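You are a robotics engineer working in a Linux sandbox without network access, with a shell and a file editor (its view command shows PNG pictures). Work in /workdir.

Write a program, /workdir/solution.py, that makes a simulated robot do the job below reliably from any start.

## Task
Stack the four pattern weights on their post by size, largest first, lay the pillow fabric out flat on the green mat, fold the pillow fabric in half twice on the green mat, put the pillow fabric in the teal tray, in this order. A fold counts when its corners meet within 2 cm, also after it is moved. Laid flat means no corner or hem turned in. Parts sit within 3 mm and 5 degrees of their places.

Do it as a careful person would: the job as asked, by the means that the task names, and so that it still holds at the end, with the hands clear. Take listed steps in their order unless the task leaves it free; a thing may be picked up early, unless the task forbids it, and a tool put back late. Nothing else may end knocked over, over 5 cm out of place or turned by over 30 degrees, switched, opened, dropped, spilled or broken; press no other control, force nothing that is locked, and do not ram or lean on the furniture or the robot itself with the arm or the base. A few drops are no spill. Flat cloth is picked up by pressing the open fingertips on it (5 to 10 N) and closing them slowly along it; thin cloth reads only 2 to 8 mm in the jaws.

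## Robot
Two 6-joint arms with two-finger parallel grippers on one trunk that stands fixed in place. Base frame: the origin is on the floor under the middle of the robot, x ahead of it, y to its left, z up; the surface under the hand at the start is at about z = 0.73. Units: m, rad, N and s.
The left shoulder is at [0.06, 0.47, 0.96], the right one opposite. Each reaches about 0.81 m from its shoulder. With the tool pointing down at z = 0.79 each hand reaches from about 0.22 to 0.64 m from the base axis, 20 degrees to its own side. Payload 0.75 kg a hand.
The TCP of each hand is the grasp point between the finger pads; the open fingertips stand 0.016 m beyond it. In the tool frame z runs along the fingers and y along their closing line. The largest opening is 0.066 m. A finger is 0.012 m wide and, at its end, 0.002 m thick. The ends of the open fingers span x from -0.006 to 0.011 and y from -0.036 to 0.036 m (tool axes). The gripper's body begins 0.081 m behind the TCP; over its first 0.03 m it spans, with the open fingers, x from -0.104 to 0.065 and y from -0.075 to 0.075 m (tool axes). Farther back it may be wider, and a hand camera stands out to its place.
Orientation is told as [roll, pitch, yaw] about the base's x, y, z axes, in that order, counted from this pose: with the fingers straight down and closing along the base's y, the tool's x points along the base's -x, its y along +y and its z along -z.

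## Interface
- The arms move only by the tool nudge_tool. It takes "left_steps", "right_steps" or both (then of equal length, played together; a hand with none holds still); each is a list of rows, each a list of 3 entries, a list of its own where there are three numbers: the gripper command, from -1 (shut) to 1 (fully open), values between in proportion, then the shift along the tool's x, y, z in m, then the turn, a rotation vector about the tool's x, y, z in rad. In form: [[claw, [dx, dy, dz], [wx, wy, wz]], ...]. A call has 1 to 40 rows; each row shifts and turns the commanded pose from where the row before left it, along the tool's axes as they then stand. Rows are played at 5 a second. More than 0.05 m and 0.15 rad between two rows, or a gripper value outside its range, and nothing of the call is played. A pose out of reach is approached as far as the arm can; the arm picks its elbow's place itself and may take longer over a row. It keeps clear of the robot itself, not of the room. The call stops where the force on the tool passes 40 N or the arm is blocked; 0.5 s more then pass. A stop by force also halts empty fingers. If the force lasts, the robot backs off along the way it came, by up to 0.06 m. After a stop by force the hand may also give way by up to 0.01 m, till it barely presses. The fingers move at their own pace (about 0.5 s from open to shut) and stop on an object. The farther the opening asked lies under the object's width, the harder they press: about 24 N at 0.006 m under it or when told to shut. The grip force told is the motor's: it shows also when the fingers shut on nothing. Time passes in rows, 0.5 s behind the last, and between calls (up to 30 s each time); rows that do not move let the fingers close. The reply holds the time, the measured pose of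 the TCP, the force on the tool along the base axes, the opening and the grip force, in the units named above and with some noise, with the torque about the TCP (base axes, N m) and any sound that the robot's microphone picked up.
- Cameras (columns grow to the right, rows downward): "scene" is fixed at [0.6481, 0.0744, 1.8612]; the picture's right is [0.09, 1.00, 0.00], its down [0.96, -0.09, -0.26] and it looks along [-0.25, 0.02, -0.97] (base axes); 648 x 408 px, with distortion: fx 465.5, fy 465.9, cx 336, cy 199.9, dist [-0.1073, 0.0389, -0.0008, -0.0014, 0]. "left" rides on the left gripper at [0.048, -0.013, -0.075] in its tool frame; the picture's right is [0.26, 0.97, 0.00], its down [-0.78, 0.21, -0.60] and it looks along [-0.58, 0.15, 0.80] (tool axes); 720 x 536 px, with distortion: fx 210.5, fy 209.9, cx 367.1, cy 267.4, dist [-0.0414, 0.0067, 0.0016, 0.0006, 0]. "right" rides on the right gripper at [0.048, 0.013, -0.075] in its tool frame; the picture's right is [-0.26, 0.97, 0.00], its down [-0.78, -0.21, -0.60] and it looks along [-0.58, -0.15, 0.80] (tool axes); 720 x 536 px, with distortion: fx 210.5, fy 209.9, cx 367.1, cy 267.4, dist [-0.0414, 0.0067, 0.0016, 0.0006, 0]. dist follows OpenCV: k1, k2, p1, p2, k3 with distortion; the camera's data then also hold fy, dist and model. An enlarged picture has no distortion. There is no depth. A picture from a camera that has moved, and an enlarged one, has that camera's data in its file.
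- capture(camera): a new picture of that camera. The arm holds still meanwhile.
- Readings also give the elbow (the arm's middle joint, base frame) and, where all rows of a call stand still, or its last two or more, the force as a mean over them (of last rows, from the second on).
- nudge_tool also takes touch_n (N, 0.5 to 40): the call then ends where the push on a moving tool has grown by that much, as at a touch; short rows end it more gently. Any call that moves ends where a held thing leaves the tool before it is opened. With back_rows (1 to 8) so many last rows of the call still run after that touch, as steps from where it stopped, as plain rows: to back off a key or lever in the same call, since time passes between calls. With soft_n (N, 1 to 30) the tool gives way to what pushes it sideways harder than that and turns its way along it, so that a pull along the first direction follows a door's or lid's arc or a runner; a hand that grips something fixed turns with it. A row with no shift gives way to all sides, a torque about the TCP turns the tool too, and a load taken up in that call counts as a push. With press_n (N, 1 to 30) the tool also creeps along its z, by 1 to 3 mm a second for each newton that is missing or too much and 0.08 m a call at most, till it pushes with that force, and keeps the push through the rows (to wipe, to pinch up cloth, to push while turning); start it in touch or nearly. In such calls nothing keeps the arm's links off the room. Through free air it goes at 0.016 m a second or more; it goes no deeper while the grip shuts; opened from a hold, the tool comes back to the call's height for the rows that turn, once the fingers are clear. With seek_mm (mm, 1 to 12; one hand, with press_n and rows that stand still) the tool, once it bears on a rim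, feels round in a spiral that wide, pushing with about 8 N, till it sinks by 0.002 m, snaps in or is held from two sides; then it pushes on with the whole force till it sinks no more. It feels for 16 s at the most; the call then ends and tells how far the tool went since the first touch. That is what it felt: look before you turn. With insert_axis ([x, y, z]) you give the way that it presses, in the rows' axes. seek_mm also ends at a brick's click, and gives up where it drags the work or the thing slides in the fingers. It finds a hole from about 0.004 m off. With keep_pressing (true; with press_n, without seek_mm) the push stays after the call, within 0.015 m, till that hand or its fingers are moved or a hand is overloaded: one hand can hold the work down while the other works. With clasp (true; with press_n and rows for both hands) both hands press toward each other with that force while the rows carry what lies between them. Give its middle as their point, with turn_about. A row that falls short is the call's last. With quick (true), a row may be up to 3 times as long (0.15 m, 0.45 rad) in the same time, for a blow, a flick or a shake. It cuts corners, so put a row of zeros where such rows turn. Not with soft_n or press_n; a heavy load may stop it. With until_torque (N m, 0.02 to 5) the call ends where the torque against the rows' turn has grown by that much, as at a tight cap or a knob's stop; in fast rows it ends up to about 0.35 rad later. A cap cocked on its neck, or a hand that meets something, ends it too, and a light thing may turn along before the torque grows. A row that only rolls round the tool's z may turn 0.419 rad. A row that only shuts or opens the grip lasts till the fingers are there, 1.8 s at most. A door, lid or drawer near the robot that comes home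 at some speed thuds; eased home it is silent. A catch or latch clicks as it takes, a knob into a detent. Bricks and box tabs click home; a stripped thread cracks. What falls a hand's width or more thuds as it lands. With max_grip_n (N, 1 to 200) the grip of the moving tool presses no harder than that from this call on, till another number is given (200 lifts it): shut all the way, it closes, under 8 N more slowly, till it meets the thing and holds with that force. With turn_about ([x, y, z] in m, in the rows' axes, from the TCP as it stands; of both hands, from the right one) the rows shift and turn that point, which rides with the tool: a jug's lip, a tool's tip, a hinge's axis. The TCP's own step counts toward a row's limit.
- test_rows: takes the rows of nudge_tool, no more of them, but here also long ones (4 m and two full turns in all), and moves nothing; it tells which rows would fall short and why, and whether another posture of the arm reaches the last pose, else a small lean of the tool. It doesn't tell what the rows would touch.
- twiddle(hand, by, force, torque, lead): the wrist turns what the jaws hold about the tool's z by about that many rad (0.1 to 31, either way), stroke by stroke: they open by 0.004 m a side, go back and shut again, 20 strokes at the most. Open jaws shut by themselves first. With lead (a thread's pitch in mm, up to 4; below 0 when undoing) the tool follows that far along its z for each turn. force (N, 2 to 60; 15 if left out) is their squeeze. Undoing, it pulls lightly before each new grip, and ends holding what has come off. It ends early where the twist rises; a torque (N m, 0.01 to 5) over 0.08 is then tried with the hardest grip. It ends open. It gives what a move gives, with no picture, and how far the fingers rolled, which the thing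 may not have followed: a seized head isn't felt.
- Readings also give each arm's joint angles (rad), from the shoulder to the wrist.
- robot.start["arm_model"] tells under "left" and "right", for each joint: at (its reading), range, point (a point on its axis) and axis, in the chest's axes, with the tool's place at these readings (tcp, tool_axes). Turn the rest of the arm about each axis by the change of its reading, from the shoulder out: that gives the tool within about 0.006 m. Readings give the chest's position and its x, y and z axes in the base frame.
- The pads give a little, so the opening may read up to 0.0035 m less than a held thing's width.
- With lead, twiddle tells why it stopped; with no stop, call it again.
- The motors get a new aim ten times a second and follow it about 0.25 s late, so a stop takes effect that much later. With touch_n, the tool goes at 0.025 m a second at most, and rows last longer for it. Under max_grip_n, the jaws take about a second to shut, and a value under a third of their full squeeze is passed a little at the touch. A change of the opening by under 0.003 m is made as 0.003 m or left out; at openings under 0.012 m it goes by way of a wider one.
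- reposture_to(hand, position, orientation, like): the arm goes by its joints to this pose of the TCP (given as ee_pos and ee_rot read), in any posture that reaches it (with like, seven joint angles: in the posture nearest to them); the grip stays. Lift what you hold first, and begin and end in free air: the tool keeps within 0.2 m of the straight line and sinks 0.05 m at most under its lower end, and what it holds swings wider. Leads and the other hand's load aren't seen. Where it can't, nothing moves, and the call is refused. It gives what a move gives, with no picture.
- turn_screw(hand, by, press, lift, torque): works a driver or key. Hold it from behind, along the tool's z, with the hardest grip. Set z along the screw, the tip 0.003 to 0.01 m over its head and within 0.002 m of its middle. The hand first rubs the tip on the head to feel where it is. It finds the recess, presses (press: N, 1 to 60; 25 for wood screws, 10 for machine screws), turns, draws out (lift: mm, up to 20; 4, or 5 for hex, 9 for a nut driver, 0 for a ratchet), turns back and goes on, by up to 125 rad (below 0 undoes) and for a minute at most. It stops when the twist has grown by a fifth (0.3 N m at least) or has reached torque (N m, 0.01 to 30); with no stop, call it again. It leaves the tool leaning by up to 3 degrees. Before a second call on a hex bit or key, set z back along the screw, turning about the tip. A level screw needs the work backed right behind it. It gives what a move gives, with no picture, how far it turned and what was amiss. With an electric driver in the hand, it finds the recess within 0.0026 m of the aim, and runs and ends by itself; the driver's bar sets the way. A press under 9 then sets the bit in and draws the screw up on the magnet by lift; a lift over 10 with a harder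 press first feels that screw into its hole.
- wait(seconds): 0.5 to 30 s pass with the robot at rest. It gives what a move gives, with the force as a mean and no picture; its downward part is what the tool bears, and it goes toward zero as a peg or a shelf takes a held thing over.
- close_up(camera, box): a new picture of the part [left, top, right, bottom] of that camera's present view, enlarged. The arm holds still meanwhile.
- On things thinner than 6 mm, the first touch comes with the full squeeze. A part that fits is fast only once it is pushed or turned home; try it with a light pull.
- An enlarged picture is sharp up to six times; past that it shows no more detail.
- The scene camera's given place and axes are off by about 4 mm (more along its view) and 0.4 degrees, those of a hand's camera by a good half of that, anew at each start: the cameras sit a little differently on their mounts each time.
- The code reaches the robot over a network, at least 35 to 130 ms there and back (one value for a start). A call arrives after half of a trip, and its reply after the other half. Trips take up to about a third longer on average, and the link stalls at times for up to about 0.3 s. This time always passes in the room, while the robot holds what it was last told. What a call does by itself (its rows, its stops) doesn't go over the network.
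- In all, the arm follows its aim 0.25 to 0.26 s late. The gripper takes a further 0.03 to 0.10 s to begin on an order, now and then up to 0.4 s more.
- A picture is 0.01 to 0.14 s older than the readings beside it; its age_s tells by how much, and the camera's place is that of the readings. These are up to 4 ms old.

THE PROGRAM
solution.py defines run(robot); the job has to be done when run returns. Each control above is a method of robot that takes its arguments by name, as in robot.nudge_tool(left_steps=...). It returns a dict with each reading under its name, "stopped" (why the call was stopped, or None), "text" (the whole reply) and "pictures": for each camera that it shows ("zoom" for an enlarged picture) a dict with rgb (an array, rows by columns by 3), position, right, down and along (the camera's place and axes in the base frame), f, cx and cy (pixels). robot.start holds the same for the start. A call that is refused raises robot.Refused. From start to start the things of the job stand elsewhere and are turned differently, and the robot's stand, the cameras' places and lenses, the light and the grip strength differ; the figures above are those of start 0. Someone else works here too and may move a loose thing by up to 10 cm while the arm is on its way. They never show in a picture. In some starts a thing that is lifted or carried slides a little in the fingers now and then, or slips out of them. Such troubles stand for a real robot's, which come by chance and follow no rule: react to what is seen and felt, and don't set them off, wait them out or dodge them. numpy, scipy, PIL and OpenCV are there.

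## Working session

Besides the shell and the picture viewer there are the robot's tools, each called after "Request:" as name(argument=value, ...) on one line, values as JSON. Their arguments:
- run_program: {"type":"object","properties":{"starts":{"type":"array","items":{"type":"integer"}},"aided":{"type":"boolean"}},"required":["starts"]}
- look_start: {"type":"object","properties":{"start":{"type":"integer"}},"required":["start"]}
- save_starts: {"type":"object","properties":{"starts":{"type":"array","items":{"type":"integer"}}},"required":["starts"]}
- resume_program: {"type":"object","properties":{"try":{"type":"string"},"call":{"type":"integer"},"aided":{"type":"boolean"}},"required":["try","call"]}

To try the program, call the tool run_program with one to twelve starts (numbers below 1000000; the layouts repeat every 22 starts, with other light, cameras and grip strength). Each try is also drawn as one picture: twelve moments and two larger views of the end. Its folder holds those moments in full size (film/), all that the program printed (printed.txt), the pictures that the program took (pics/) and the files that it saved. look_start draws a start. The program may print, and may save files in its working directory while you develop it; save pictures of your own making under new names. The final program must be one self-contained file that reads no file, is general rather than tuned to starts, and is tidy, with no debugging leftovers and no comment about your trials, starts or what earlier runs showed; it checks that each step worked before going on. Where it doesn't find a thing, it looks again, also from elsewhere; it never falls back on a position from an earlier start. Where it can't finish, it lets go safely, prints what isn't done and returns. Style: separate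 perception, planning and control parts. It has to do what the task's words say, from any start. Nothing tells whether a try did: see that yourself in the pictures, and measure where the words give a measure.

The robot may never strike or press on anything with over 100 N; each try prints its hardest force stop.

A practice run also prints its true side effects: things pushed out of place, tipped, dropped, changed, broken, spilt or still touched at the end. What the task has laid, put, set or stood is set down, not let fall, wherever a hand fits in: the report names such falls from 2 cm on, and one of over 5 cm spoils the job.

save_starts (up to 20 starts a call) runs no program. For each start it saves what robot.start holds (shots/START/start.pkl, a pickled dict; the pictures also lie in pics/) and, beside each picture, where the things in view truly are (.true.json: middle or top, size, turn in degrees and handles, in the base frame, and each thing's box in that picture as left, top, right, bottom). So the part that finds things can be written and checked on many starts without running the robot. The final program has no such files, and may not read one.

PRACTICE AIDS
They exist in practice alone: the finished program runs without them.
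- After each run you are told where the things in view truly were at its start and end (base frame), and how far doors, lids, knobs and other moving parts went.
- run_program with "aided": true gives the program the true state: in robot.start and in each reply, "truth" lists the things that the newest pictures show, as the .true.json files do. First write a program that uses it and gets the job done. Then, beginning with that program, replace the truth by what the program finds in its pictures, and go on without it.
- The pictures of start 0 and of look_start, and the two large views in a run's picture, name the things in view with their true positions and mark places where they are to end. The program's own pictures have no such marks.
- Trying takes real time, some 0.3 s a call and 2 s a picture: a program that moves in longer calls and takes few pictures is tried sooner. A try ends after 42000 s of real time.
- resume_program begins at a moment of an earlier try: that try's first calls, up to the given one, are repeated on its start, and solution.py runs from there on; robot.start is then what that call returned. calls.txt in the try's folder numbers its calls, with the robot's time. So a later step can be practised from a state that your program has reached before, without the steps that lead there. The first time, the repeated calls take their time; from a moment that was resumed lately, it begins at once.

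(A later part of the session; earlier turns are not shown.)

```bash
cd /workdir && cat src/75_fabric.py src/80_fold.py; grep -n "def scoop_near_hem" -A32 tmp/src_024/75_fabric.py
```

```text
def look_at_fabric(rig, table):
    """The fabric's silhouette, from an enlarged picture of wherever it lies."""
    for _ in range(3):
        extent = fabric_extent(rig.scene_view())
        if extent is not None:
            top = TopView(rig.scene_view(above(extent.grown(0.05).corners)), extent.middle,
                          length(extent.size) / 2 + 0.05, 0.001, table.floor_at(extent.middle) + 0.003)
            for patch in fabric_patches(top):
                fab(); log('   seen', round(top.area(patch), 4), Silhouette(top, patch).box)  #dev
                return Silhouette(top, patch)
    raise Mishap("the fabric is not to be seen")


def take_tip(rig, table, hand, tip, bite, later):
    """Pinch a tip of the fabric after a close look at it; its middle line is to run in another direction later.

    Tells the angle from that line to the way that the hand faces."""
    arm, swing = rig.arms[hand], wrapped(bearing(later) - bearing(tip.inward))
    pose, cost = plan_bite(arm, table, tip, bite, swing)
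    if cost > 10:
        raise Mishap("a tip of the fabric is out of reach")
    if not travel(rig, {hand: pose}, bite.opening):
        raise Mishap("a hand was stopped on its way")
    if not table.vessel_at(tip.place):
        closer, cost = plan_bite(arm, table, tip_near(rig.hand_view(hand), tip) or tip, bite, swing)
        log('closer', (1000 * (closer.point - pose.point)).round(), round(cost, 2))  #dev
        pose = closer if cost < 10 else pose
    pinch(rig, hand, pose)
    return bearing(facing_of(pose)) - bearing(tip.inward)


def span_of(rig):
    return float(length(rig.goal("left").point - rig.goal("right").point))


def hang_from(rig, hand, place):
    """Lift the fabric clear of everything by one hand, and bring it over a place."""
    arm, start = rig.arms[hand], rig.goal(hand)
    rig.move({hand: [reaching(arm, np.maximum(start.point, above(start.point, 0.15)), facing_of(start)),
                     reaching(arm, above(arm.within(start.point, 0.58), 0.56)),
                     reaching(arm, above(arm.within(place, 0.7), 0.55))]}, speed=0.24, rest=2)


def trail(rig, hand, stations):
    """Trail the fabric from the other hand's side across the mat; stations tell the way gone and the height."""
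    hang_from(rig, hand, np.array([0.42, -0.15 * SIDE[hand]]))
    first = rig.goal(hand).point[:2]
    rig.move({hand: [reaching(rig.arms[hand], above(first + (0.0, SIDE[hand] * way), height)) for way, height in stations]})


def set_down(rig, table):
    """Lay whatever fabric the hands hold on the mat, and let go of it."""
    hands = [hand for hand in HANDS if rig.jaws[hand] <= FABRIC_GRIP]
    if len(hands) == 2:
        stations = [held_across(table.mat, -0.05, np.clip(span_of(rig), 0.22, 0.34), height) for height in (0.2, 0.02)]
        rig.move(plan_carry(rig.arms, table, {hand: facing_of(rig.goal(hand)) for hand in HANDS}, stations))
    elif hands:
        park(rig, [OTHER[hands[0]]])
        trail(rig, hands[0], [(0.0, 0.42), (0.3, 0.1), (0.32, 0.02)])
    if hands:
        let_go(rig, hands, 0.05)


def hold_out(rig, table, spot, skews, way, stations):
    """Carry the held edge of the fabric through stations, as it is to be laid down going ahead (1) or back (-1)."""
    ahead, across = spot.axes.T
    facings = {hand: heading(bearing(-way * ahead - SIDE[hand] * across) + skews[hand]) for hand in HANDS}
    carry(rig, table, facings, [held_across(spot, *station) for station in stations])
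    fab(); log('NOTE', round(span_of(rig), 2))  #dev


def take_short_hem(rig, table, spot, hand, tip):
    """From a heap, get both ends of a short hem into the hands.

    What trails behind hanging fabric is a corner; held by that and the old grip, the fabric shows the next corners.
    Tells the skew of each grip, and which hand took hold last."""
    ahead, across = np.eye(2)
    skews = {hand: take_tip(rig, table, hand, tip, HEAP_BITE, tip.inward)}
    trail(rig, hand, [(0.0, 0.51), (0.15, 0.43), (0.44, 0.18)])
    seen = look_at_fabric(rig, table)
    for _ in range(3):
        held, hand = rig.goal(hand).point, OTHER[hand]
        tip = farthest_tip(seen, held)
        if seen.depth(held) < -0.2 or not 0.24 < length(above(tip.place) - held) < length(FABRIC_SIZE):
            raise Mishap("the fabric does not trail from the hand")
        skews[hand] = take_tip(rig, table, hand, tip, TIP_BITE, -SIDE[hand] * across)
        span = np.clip(length(above(tip.place) - held) - 0.005, 0.25, 0.38)
        # The fabric is laid out toward the side of the hand that lets go, for that hand to reach the next corner.
        lane = Rectangle(np.array([0.325, np.clip(-0.06 * SIDE[hand], *(spot.middle[1] + np.array([-0.07, 0.07])))]), None, 0.0)
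        hold_out(rig, table, lane, skews, 0, [(0.12, span - 0.03, 0.2), (0.14, span, 0.36)]
                 + [(short, span, height) for short, height in landing(0.26, 0.04)])
        let_go(rig, [OTHER[hand]], 0.04)
        park(rig, [OTHER[hand]])
        seen = look_at_fabric(rig, table)
        log('NOTE', held_corners(rig))  #dev
        corner = next_corner(rig.arms[OTHER[hand]], table, seen, rig.goal(hand).point[:2])
        if corner and seen.depth(rig.goal(hand).point) > -0.15:
            hand = OTHER[hand]
            skews[hand] = take_tip(rig, table, hand, corner, hem_bite(hand, -1), ahead - SIDE[hand] * across)
            return skews, hand
    raise Mishap("the fabric shows no corner")


def unfurl(rig, table, spot, hand, tip):
    """Open a heap out: hung by a short hem it falls open, and by a long one it can be laid on its spot."""
    ahead, across = np.eye(2)
    skews, keeper = take_short_hem(rig, table, spot, hand, tip)
    mover, span = OTHER[keeper], FABRIC_SIZE[0] - 0.07
    lane = Rectangle(np.array([0.3, 0.05 * SIDE[mover]]), None, 0.0)
    carry(rig, table, {hand: facing_of(rig.goal(hand)) for hand in HANDS},
          [{hand: above(rig.goal(hand).point, 0.12) for hand in HANDS}])
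    hold_out(rig, table, lane, skews, 1, [(way, span, height) for way, height in (
        (0.08, 0.46), (0.0, 0.46), (0.0, 0.425), (0.12, 0.33), (0.31, 0.14))])
    carry(rig, table, {mover: facing_of(rig.goal(mover))}, [{mover: above(rig.goal(mover).point, 0.05)}])
    let_go(rig, [mover], 0.04)
    park(rig, [mover])
    corner = look_at_fabric(rig, table).tip_toward(SIDE[keeper] * 0.6 * across - ahead)
    log('NOTE', held_corners(rig), round(length(above(corner.place) - rig.goal(keeper).point), 2))  #dev
    if abs(length(above(corner.place) - rig.goal(keeper).point) + 0.09 - FABRIC_SIZE[1]) > 0.08:
        raise Mishap("the fabric has not fallen open")
    skews[mover] = take_tip(rig, table, mover, corner, hem_bite(mover, -1), ahead - SIDE[mover] * across)
    lay_out(rig, table, spot, skews, -1)


def lay_out(rig, table, spot, skews, way):
    """Hang the fabric up by the long hem in the hands, and lay it on its spot going ahead (1) or back (-1)."""
    carry(rig, table, {hand: facing_of(rig.goal(hand)) for hand in HANDS},
          [{hand: above(rig.goal(hand).point, 0.14) for hand in HANDS}])
    hold_out(rig, table, spot, skews, way, [(0.0, HEM_SPAN - 0.005, 0.37)]
             + [(way * (0.14 - short), HEM_SPAN, height) for short, height in landing(0.3, 0.006)])
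    unpinch(rig, HANDS)


def take_hem(rig, table, spot, seen, way):
    """Take the far (1) or the near (-1) hem by both its ends; tells the skew of each grip."""
    ahead, across = spot.axes.T
    skews = {}
    for hand, corner in seen.hem(way).items():
        skews[hand] = take_tip(rig, table, hand, corner, hem_bite(hand, way), -way * ahead - SIDE[hand] * across)
        if len(skews) == 1:
            slack = rig.goal(hand)
            rig.move({hand: Pose(slack.point - 0.03 * SIDE[hand] * np.r_[across, 0], slack.axes)})
    return skews


def spread_out(rig, table, tried):
    """Get the fabric to lie flat on the mat, from whatever state it is in; tells its silhouette."""
    way = 1
    for _ in range(8):
        park(rig)
        survey(rig, table)
        seen, spot = look_at_fabric(rig, table), plan_spot(table)
        gaps(); log('NOTE', [round(np.degrees(seen.bluntness(c))) for c in seen.corners()], round(1000 * seen.deepest_dent()), round(1000 * table.mat.depth(seen.rim).min()))  #dev
        if seen.is_flat() and table.mat.depth(seen.rim).min() > -0.003:
            return seen
        if seen.area > 0.09 and max(seen.sides()[1::2]) > 0.36:
            way = min((-1, 1), key=lambda option: seen.disorder(option) + 0.05 * (option == way))
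            log('NOTE relay', way)  #dev
            lay_out(rig, table, spot, take_hem(rig, table, spot, seen, way), way)
        else:
            hand, tip = plan_heap_grip(rig.arms, table, seen, tried)
            tried.append(tip.place)
            unfurl(rig, table, spot, hand, tip)
    raise Mishap("the fabric does not lie flat")


def sight_corner(rig, hand, near, outward):
    """Find a corner of the part that lies on the mat, while a hand holds the rest up."""
    for look in (lambda: rig.hand_view(hand), rig.scene_view):
        place = corner_near(look(), near, outward)
        log('corner', near, place, None if place is None or not Spy.truth else (1000 * min(TC() - place, key=length)).round())  #dev
        if place is not None:
            return place
    raise Mishap("a corner is not where it should be")


def lay_over(rig, table, facings, ends, way, reach):
    """Bring a raised hem down on the layer below, and leave it there."""
    carry(rig, table, facings, [{hand: above(end - short * way, height) for hand, end in ends.items()}
                                for short, height in ((0.47 * reach, 0.62 * reach), (0.015, 0.034), (0.0, 0.015))], 0.12)
    where(rig); cg(); [rig.hand_view(h) for h in ends]  #dev
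    brush_off(rig, list(ends), 0.03 * way)


def fold_lengthwise(rig, table, seen):
    """Lay the near hem on the far one. The fabric is first drawn toward the robot, into easy reach."""
    bite = 0.028
    reach = FABRIC_SIZE[0] / 2 - bite
    ahead, across = seen.box.axes.T
    grips = scoop_near_hem(rig, table, seen, bite=bite)
    facings = {hand: facing_of(grip) for hand, grip in grips.items()}
    insets = {hand: (grips[hand].point[:2] - corner.place) @ across for hand, corner in zip(("right", "left"), seen.corners()[::3])}
    crease = {hand: grip.point[:2] - ahead * (table.mat.local(grip.point)[0] + MAT_SIZE[0] / 2 - 0.042)
              for hand, grip in grips.items()}
    carry(rig, table, facings, [{hand: above(crease[hand], reach + extra) for hand in HANDS} for extra in (0.055, 0.015)],
          0.15, rest=1)
    ends = {}
    for hand in HANDS:
        near = crease[hand] + FABRIC_SIZE[0] / 2 * ahead - insets[hand] * across
        ends[hand] = sight_corner(rig, hand, near, ahead + SIDE[hand] * across) + insets[hand] * across - bite * ahead
    KEEP['before'] = TC()  #dev
    lay_over(rig, table, facings, ends, ahead, reach)


def fold_across(rig, table, seen, inset=0.05):
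    """Lay one end of the folded strip on the other; tells the direction from the new crease to the open edge."""
    bite = 0.034
    reach = FABRIC_SIZE[1] / 2 - bite
    ahead, across = seen.box.axes.T
    corners = dict(zip(("right", "left"), seen.corners()[1:3]))
    hems = {hand: seen.nearest(corners[hand].place - inset * ahead) for hand in HANDS}
    hand = min(HANDS, key=lambda option: plan_scoop(rig.arms[option], table, hems[option], -SIDE[option] * across, bite)[1] + (option != PREFER))
    way = -SIDE[hand] * across
    grip = scoop(rig, table, hand, hems[hand], way, bite)
    facings, inset = {hand: facing_of(grip)}, (corners[hand].place - grip.point[:2]) @ ahead
    crease = grip.point[:2] - way * np.clip(0.173 - SIDE[hand] * grip.point[1], -0.1, 0.03)
    carry(rig, table, facings, [{hand: above(crease, reach + extra)} for extra in (0.055, 0.015)], 0.15, rest=1)
    near = crease + FABRIC_SIZE[1] / 2 * way + inset * ahead
    corner = sight_corner(rig, hand, near, way + ahead)
    other = sight_corner(rig, hand, near - FABRIC_SIZE[0] / 2 * ahead, way - ahead)
    KEEP['before'] = TC()  #dev
    swing = bearing(corner - other) - bearing(ahead)
    way, facings = heading(bearing(way) + swing), {hand: heading(bearing(facings[hand]) + swing)}
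    log('NOTE', hand, f'inset {inset:.3f} swing {swing:.2f}')  #dev
    lay_over(rig, table, facings, {hand: corner + inset * unit(other - corner) - bite * way}, way, reach)
    return way


def put_in_tray(rig, table, seen, open_side, inset=0.06):
    """Carry the packet by its open edge, so that no layer hangs loose, and lay it in the tray."""
    bite = 0.036
    ahead, across = seen.box.axes.T
    side = np.sign(open_side @ across)
    corner = seen.tip_toward(ahead + side * across).place
    grip = scoop(rig, table, "left", seen.nearest(corner - inset * ahead), -side * across, bite)
    tray = table.vessels["teal tray"].outline
    way = side * tray.axes[:, 1]
    end = tray.place(((grip.point[:2] - seen.middle) @ ahead, side * 0.08))
    drop = FABRIC_SIZE[1] / 2 - bite
    carry(rig, table, {"left": facing_of(grip)}, [{"left": above(grip.point[:2] - 0.06 * side * across, drop + 0.09)}], 0.15)
    cg(); rig.hand_view('left')  #dev
    facings = {"left": heading(bearing(facing_of(grip)) + tray.yaw - seen.box.yaw)}
    carry(rig, table, facings, [{"left": above(end - (drop + 0.005) * way, drop + 0.09)}], 0.15, rest=3)
    carry(rig, table, facings, [{"left": above(end - short * way, height)} for short, height in (
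        (drop + 0.005, drop + 0.015), (0.75 * drop, 0.82 * drop), (0.02, 0.042), (0.0, 0.02))], 0.1)
    cg(); rig.hand_view('left'); where(rig, 'left')  #dev
    brush_off(rig, ["left"], 0.015 * way)


106:def scoop_near_hem(rig, table, seen, inset=0.04, bite=0.028):
107-    """Take the near hem by both its ends; tells the poses of the grips."""
108-    right, _, _, left = (corner.place for corner in seen.corners())
109-    along = unit(left - right)
110-    grips = {}
111-    for hand, corner in (("right", right), ("left", left)):
112-        grips[hand] = scoop(rig, table, hand, seen.nearest(corner - SIDE[hand] * inset * along), -leftward(along), bite)
113-    return grips
114-
115-
116-def lay_afresh(rig, table, spot, seen):
117-    """Hang the opened fabric up by its near hem and lay it down again.
118-
119-    If that hem is not in order, the fabric is turned over, so that the hem will hang free the next time."""
120-    ahead, across = spot.axes.T
121-    corners = dict(zip(("right", "left"), seen.corners()[::3]))
122-    way = -1 if all(map(seen.is_sharp, corners.values())) and seen.sides()[3] > FABRIC_SIZE[1] - 0.03 else 1
123-    log('NOTE', 'relay', way, SCOOPED)  #dev
124-    if SCOOPED:
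125-        grips = scoop_near_hem(rig, table, seen)
126-        facings = {hand: heading(bearing(facing_of(grip)) + spot.yaw - bearing(-leftward(grips['left'].point - grips['right'].point))) for hand, grip in grips.items()}
127-        span = span_of(rig) - 0.004
128-        drop, end, low = 0.285, 0.127, 0.012
129-    else:
130-        facings = {}
131-        for hand, corner in corners.items():
132-            bite = Bite(0.032, 0.048, -SIDE[hand] * 0.015, SIDE[hand] * np.pi / 4)
133-            facings[hand] = take_tip(rig, table, hand, corner, bite, ahead - SIDE[hand] * across)
134-            if hand == 'right':
135-                rig.move({hand: Pose(rig.goal(hand).point + [0, 0.03, 0], rig.goal(hand).axes)})
136-        span = min(span_of(rig) + 0.03, 0.355)
137-        drop, end, low = 0.3, 0.14, 0.006
138-    carry(rig, table, facings, [{hand: above(rig.goal(hand).point, 0.12) for hand in HANDS}, held_across(spot, 0.0, span - 0.005, 0.36)])
```

```bash
cd /workdir && cat src/30_arm.py src/35_reach.py src/38_weight_plan.py src/40_fabric_plan.py
```

```text
# ======================================================================== planning

class ArmModel:
    """One arm's kinematics, both as its motors read and as it truly stands."""

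    JOINTS = [0, 1, 3, 4, 5, 6]
    LEAST_ELBOW_BEND = 0.45
    # Expected size of each error: joint zeros, sag per lever, base shift and turn, camera shift and turn.
    ERROR_SIZES = np.repeat([0.015, 0.05, 0.02, 0.01, 0.015, 0.002, 0.003], [3, 3, 6, 3, 3, 3, 3])

    def __init__(self, told, chest):
        self.zero = np.array(told["at"])[self.JOINTS]
        self.limits = np.array(told["range"])[self.JOINTS].T + [[0.025], [-0.025]]
        self.limits[0, 2] = self.LEAST_ELBOW_BEND
        self.pivots = chest.point + np.array(told["point"])[self.JOINTS] @ chest.axes.T
        self.spindles = unit(np.array(told["axis"])[self.JOINTS] @ chest.axes.T)
        self.tool = Pose(chest.point + chest.axes @ told["tcp"],
                         turn(turn_vector(chest.axes @ np.array(told["tool_axes"]).T)))
        self.shoulder = self.pivots[1]
        self.hand_length = length(self.tool.point - self.pivots[4]) + FINGERTIP[2]
        self.errors = np.zeros(len(self.ERROR_SIZES))
        self.mount = None
        self.sightings = []

    def chain(self, angles):
        """The TCP as the motors read it, with each joint's pivot and axis."""
        axes, shift, pivots, spindles = np.eye(3), np.zeros(3), [], []
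        for pivot, spindle, angle in zip(self.pivots, self.spindles, angles - self.zero):
            pivots.append(axes @ pivot + shift)
            spindles.append(axes @ spindle)
            axes = axes @ turn(spindle * angle)
            shift = pivots[-1] - axes @ pivot
        return Pose(axes @ self.tool.point + shift, axes @ self.tool.axes), np.array(pivots), np.array(spindles)

    def read_pose(self, angles):
        return self.chain(angles)[0]

    def tip_pose(self, angles, errors=None):
        """The true pose of the point between the fingertips."""
        errors = self.errors if errors is None else errors
        tool, pivots, spindles = self.chain(angles)
        arms = (tool.point + pivots[4]) / 2 - pivots
        levers = spindles[:, 1] * arms[:, 0] - spindles[:, 0] * arms[:, 1]
        tool = self.read_pose(angles + errors[:6] + errors[6:12] * levers)
        base = turn(errors[15:18])
        tip = tool.point + tool.axes @ FINGERTIP
        return Pose(self.shoulder + errors[12:15] + base @ (tip - self.shoulder), base @ tool.axes)

    def camera_pose(self, angles, errors=None):
        errors = self.errors if errors is None else errors
        tip = self.tip_pose(angles, errors)
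        return Pose(tip.point + tip.axes @ (self.mount.point + errors[18:21]),
                    tip.axes @ turn(errors[21:]) @ self.mount.axes)

    def calibrate(self, angles, camera):
        """Add one true pose of the hand's camera, and fit the errors to all poses so far."""
        self.sightings.append((angles, camera))

        def misfit(scaled):
            parts = [scaled]
            for posture, seen in self.sightings:
                model = self.camera_pose(posture, scaled * self.ERROR_SIZES)
                miss = np.r_[(model.point - seen.point) / 3e-4, turn_vector(model.axes @ seen.axes.T) / 1e-3]
                parts.append(miss / (1 + miss @ miss / 25) ** 0.25)
            return np.concatenate(parts)

        fit = least_squares(misfit, self.errors / self.ERROR_SIZES, method="lm", ftol=1e-4)
        self.errors = fit.x * self.ERROR_SIZES

    def solve(self, goal, seed, forward=None, ease=0.004):
        """Joint angles near the seed that bring the fingertips to a pose, and how far they miss it.

        The ease trades a little of the hand's lean for a quiet forearm where the wrist is straight."""
        forward = forward or self.tip_pose
        angles = np.array(seed, float)
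        weights = np.repeat([1.0, 0.1], 3)
        roll = ease * np.eye(6)[3]
        for _ in range(40):
            pose = forward(angles)
            miss = weights * np.r_[goal.point - pose.point, turn_vector(goal.axes @ pose.axes.T)]
            _, pivots, spindles = self.chain(angles)
            slopes = np.vstack([weights[:, None] * np.c_[np.cross(spindles, pose.point - pivots), spindles].T, roll])
            for _ in range(2):
                step = np.linalg.solve(slopes.T @ slopes + 1e-5 * np.eye(6), slopes.T @ np.r_[miss, -roll @ angles])
                slopes[:, np.where(step > 0, angles >= self.limits[1], angles <= self.limits[0])] = 0
            moved = np.clip(angles + step * min(1, 0.4 / max(np.abs(step).max(), 1e-9)), *self.limits)
            if np.abs(moved - angles).max() < 1e-4:
                break
            angles = moved
        return angles, float(length(miss))

    def overreach(self, point, axes):
        """By how much the wrist would have to go beyond its reach."""
        lowest = self.limits[1, 1] - 0.025
        stretched = [(lowest, bend) for bend in np.linspace(1.7, 0.7, 6)] + [(lowest - k / 6, 0.7) for k in range(1, 8)]
        tips = [self.tip_pose(np.array([bearing(self.outward(point)), lift, bend, 0, 0.5, 0])) for lift, bend in stretched]
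        farthest = np.array([tip.point - self.hand_length * tip.axes[:, 2] for tip in tips]) - self.shoulder
        wrist = point - self.hand_length * axes[..., 2] - self.shoulder
        return length(wrist[..., :2]) - np.interp(wrist[..., 2], farthest[:, 2], length(farthest[:, :2]))

    def within(self, place, radius):
        """A place, drawn in toward the shoulder if it lies farther out than a radius."""
        return self.shoulder[:2] + self.outward(place) * min(radius, length(place[:2] - self.shoulder[:2]))

    def outward(self, place):
        return unit(np.asarray(place)[:2] - self.shoulder[:2])


def plan_leg(arms, angles, goals, stride):
    """Rows of joint angles that lead arms straight to their goals, in step.

    The rows lie closer together where the big joints would turn too fast to keep up with each other."""
    legs = [(arm.tip_pose(start), goal) for arm, start, goal in zip(arms, angles, goals)]
    count = max(max(length(end.point - begin.point) / stride, length(turn_vector(begin.axes.T @ end.axes)) / 0.125, 1)
                for begin, end in legs)
    rows = [angles]
    for share in np.linspace(0, 1, int(count + 1.95))[1:]:
        rows.append([arm.solve(blend(*leg, share), seed)[0] for arm, leg, seed in zip(arms, legs, rows[-1])])
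    clock = np.r_[0, np.cumsum(np.maximum(np.abs(np.diff(rows, axis=0))[..., :3].max((1, 2)) / 0.14, 1))]
    return interp1d(clock, rows, axis=0)(np.linspace(0, clock[-1], int(clock[-1] + 1.8))[1:])


def hand_axes(facing, lean=0.0, toward=None):
    """Tool axes for a hand that points down, its camera looking along `facing` and its jaws across
    that; the fingers then lean by an angle toward `toward` (by default, the way that it faces)."""
    toward = facing if toward is None else toward
    return turn(-lean * np.r_[leftward(unit(toward)), 0]) @ turn(bearing(facing) * UP) @ TOOL_DOWN


def hand_shape(opening):
    """Points on the outside of a hand, from the point between its fingertips, in tool axes."""
    halves = [(0.005 + 0.38 * back, opening / 2 + 0.002 + 0.42 * back, back) for back in np.linspace(0, 0.063, 8)]
    halves += [(0.022, 0.076, 0.09), (0.022, 0.05, 0.09), (0.0, 0.076, 0.09), (0.035, 0.035, 0.19)]
    points = [(a * x, b * y, -back) for x, y, back in halves for a, b in product((-1, 1), repeat=2)]
    camera_and_mount = [(0.04, 0.089), (0.06, 0.089), (-0.075, 0.122), (-0.105, 0.11), (-0.118, 0.135)]
    return np.array(points + [(x, y, -back) for x, back in camera_and_mount for y in (-0.024, 0, 0.024)])


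def clearance(obstacles, points, inside=None):
    """How far points lie from the nearest obstacle; the one given as `inside` is hollow."""
    least = np.full(points.shape[:-1], 1.0)
    for obstacle in obstacles:
        aside = obstacle.outline.depth(points) * (1 if obstacle is inside else -1)
        least = np.minimum(least, np.maximum(aside, points[..., 2] - TABLE_Z - obstacle.height))
    return least


def hand_pose(arm, point, facing=None, obstacles=(), opening=0.0, twist=0.0, level=False, inside=None, lean=(0, 0)):
    """The pose that gets the fingertips to a point clear of obstacles, as upright and as nearly
    facing a given way as can be; also what that costs, which is over 10 if it cannot be done.

    twist: how far the hand may be turned from that way.  level: both fingertips at one height.
    lean: the way that the fingers had best point, as long as their angle from upright."""
    outward = arm.outward(point)
    wanted = bearing(outward if facing is None else facing)
    leans = np.arange(-0.6, 1.5, 0.06)
    turns, ahead, aside = (part.ravel() for part in np.meshgrid(
        np.linspace(-twist, twist, 1 + 2 * int(twist / 0.1)), leans, [0.0] if level else np.linspace(-0.48, 0.48, 9)))
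    toward = heading(wanted + turns) if level else outward[None]
    toward = toward * np.where(toward @ outward < 0, -1, 1)[:, None]
    tilts = ahead[:, None] * toward[:, ::-1] * [1, -1] + aside[:, None] * toward
    axes = (Rotation.from_rotvec(np.c_[tilts, np.zeros(len(tilts))])
            * Rotation.from_rotvec((wanted + turns)[:, None] * UP)).as_matrix() @ TOOL_DOWN
    shape = hand_shape(opening)
    body = point + shape @ axes.transpose(0, 2, 1)
    over_table = (body[..., 2] - TABLE_Z)[:, shape[:, 2] < -0.05].min(1)
    gap = np.minimum(clearance(obstacles, body, inside).min(1), over_table)
    short = arm.overreach(point, axes)
    cost = (turns ** 2 + length(tilts + leftward(lean)) ** 2 + 6000 * np.maximum(0.018 - gap, 0) ** 2
            + 10 * (gap < 0) + (short > 0) * (20 + 1000 * short))
    best = np.argmin(cost)
    return Pose(np.asarray(point, float), axes[best]), cost[best]


def reaching(arm, point, facing=None):
    """An easy pose in free air."""
    return hand_pose(arm, point, facing)[0]


def facing_of(pose):
    """The way that a hand would face if it were stood upright."""
    return unit(leftward(-pose.axes[:2, 1]) - pose.axes[:2, 0])


def raised(pose, height):
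    return Pose(pose.point + height * UP, pose.axes)


def plan_threading(arm, post):
    """The hand's axes for sliding a weight down the post."""
    pose, cost = hand_pose(arm, above(post + 0.015 * arm.outward(post), POST_BASE_HEIGHT), level=True)
    if cost > 10:
        raise StepFailed("the post is out of reach")
    return pose.axes


def plan_weight_grasp(arm, table, diameter, opening):
    """The pose that takes a weight, leaning as it will at the post, with the fingers clear of its neighbours."""
    place = table.weights[diameter]
    point = above(place, table.floor_at(place) + WEIGHT_UNDER_TIPS)
    at_post = plan_threading(arm, table.post)
    fingers = np.array([(x, side * (opening / 2 + 0.006), 0) for x in (-0.009, 0, 0.009) for side in (-1, 1)])
    inside = table.vessels.get(table.vessel_at(place))

    def cost(twist):
        axes = turn(twist * UP) @ at_post
        gaps = [length((point + fingers @ axes.T)[:, :2] - middle).min() - other / 2
                for other, middle in table.weights.items() if other < diameter]
        gaps.append(clearance(table.obstacles, point + hand_shape(opening) @ axes.T, inside).min())
        return 0.001 * abs(twist) - min(0.008, *gaps) + max(arm.overreach(point, axes), 0)

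    return Pose(point, turn(min(np.arange(-1.7, 1.7, 0.1), key=cost) * UP) @ at_post)


# How far inside the rim the fingertips are set down, how wide they open, and the angle from a tip's
# middle line to the pleat that they raise.
Bite = namedtuple("Bite", "margin opening slant")
HEAP_BITE = Bite(0.018, 0.04, 0.0)
TIP_BITE = Bite(0.009, 0.048, np.pi / 2)


def hem_bite(hand, way):
    """The bite that gathers the end of a hem which both hands will hold, and will lay down going ahead (1) or back (-1)."""
    return Bite(0.01, 0.048, -way * SIDE[hand] * np.pi / 4)


def plan_pinch(arm, table, place, facing, opening, twist):
    """The pose that sets both fingertips on the fabric about a place, and what it costs."""
    pose, cost = hand_pose(arm, above(place, table.floor_at(place)), facing, table.obstacles, opening, twist,
                           level=True, inside=table.vessels.get(table.vessel_at(place)))
    return raised(pose, 0.001 + 0.004 * abs(pose.axes[2, 0])), cost


def plan_bite(arm, table, tip, bite, swing=0.0):
    """The pose in which to pinch a tip that will then be turned by some angle, and what it costs."""
    edges = heading(bearing(tip.inward) + np.array([-np.pi / 4, np.pi / 4]))
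    outward = bearing(arm.outward(tip.place))
    facing = heading(outward + min((wrapped(bearing(tip.inward) + bite.slant + half - outward) for half in (0, np.pi)),
                                   key=lambda twist: max(1.3 * abs(twist), abs(twist + swing))))
    for freedom in (1.5, 0.2):
        place = tip.place + (bite.margin + bite.opening / 2 * np.abs(edges @ leftward(facing))) @ edges
        pose, cost = plan_pinch(arm, table, place, facing, bite.opening, freedom)
        facing = facing_of(pose)
    return pose, cost


def plan_scoop(arm, table, hem, inward, bite):
    """The pose with one fingertip on the mat before a hem and one on the fabric, and what it costs."""
    opening = bite + SCOOP_RUN_UP
    facing = leftward(inward) * np.copysign(1, leftward(inward) @ arm.outward(hem))
    pose, cost = plan_pinch(arm, table, hem + (bite - opening / 2) * inward, facing, opening, twist=0.0)
    axes = turn(-SCOOP_TILT * np.r_[leftward(inward), 0]) @ pose.axes
    return Pose(pose.point + SCOOP_TILT * opening / 2 * UP, axes), cost


def plan_heap_grip(arms, table, seen, tried):
    """The hand and the tip by which to lift a heap of fabric, keeping away from places tried in vain."""
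    tips = [Tip(tip.place, unit(seen.middle - tip.place) if table.vessel_at(seen.middle) else tip.inward, tip.angle)
            for tip in seen.corners() + seen.tips()]

    def cost(option):
        hand, tip = option
        return (0.2 * plan_bite(arms[hand], table, tip, HEAP_BITE)[1] + 0.3 * tip.angle + tip.place[0]
                + 2 * length(tip.place - table.mat.middle) + 0.3 * sum(length(tip.place - place) < 0.03 for place in tried))

    return min(product(HANDS, tips), key=cost)


def plan_spot(table):
    """Where the flat fabric is to lie: on the mat, near the robot, and clear of what stands around."""
    mat, obstacles = table.mat, table.obstacles
    edge = np.linspace(-0.5, 0.5, 12)
    rim = np.array([part for t in edge for part in ((t, -0.5), (t, 0.5), (0.5, t))]) * FABRIC_SIZE

    def cost(spot):
        free = clearance(obstacles, above(spot.place(rim))).min()
        elbow_room = clearance([thing for thing in obstacles if thing.height > 0.02], above(spot.corners))
        return (30 * max(0.015 - free, 0) + 30 * max(0.015 - mat.depth(spot.corners).min(), 0)
                + 30 * np.sum(np.maximum(0.09 - elbow_room, 0) ** 2) + abs(spot.middle[0] - 0.46) + 3 * spot.yaw ** 2
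                + 0.5 * abs(mat.local(spot.middle)[1]))

    return min((Rectangle(mat.place((x, y)), FABRIC_SIZE, mat.yaw + yaw) for x, y, yaw in product(
        np.arange(-0.04, 0.041, 0.01), np.arange(-0.05, 0.051, 0.005), np.arange(-0.2, 0.21, 0.04))), key=cost)


def next_corner(arm, table, seen, held):
    """The corner that shares a short hem with the one held at a place, if it lies open and within an arm's reach."""
    for tip in sorted(seen.tips(), key=lambda tip: tip.angle):
        hem = held - tip.place
        if (abs(length(hem) + 0.055 - FABRIC_SIZE[0]) < 0.05 and 1.0 < tip.angle < 2.1 and tip.place[0] > held[0] + 0.1
                and unit(hem) @ tip.inward > 0.4 and plan_bite(arm, table, tip, TIP_BITE)[1] < 10):
            return tip
    return None


def farthest_tip(seen, held):
    return seen.tip_at(seen.rim[np.argmax(length(seen.rim - held[:2]))])


def held_across(spot, ahead, span, height):
    """Both hands' points when they hold an edge across a spot, some way ahead of its middle."""
    return {hand: above(spot.place((ahead, SIDE[hand] * span / 2)), height) for hand in HANDS}


def landing(drop, height):
    """For fabric that hangs down by a drop: how far short of its place and how high the held edge
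    goes on the way down, so that the rest trails out behind it."""
    return [(drop + 0.05, drop + 0.04), (drop + 0.05, drop + 0.015), (0.78 * drop, 0.78 * drop),
            (0.03, 0.02 + height), (0.0, height)]


def plan_carry(arms, table, facings, stations):
    """Each holding hand's poses through stations, which tell the fingertips' points by hand.

    Two hands that hold the fabric up lean away from each other, so that they keep clear of it."""
    paths = {hand: [] for hand in stations[0]}
    for station in stations:
        middle = np.mean(list(station.values()), axis=0)
        for hand, point in station.items():
            lean = unit((middle - point)[:2]) * max(point[2] - TABLE_Z, 1.2 - 7 * length((middle - point)[:2]))
            outward = bearing(arms[hand].outward(point))
            facing = heading(outward + np.clip(wrapped(bearing(facings[hand]) - outward), -2.4, 2.4))
            paths[hand].append(hand_pose(arms[hand], point, facing, table.obstacles, 0.03, 0.3, lean=lean,
                                         inside=table.vessels.get(table.vessel_at(point)))[0])
    return paths
```

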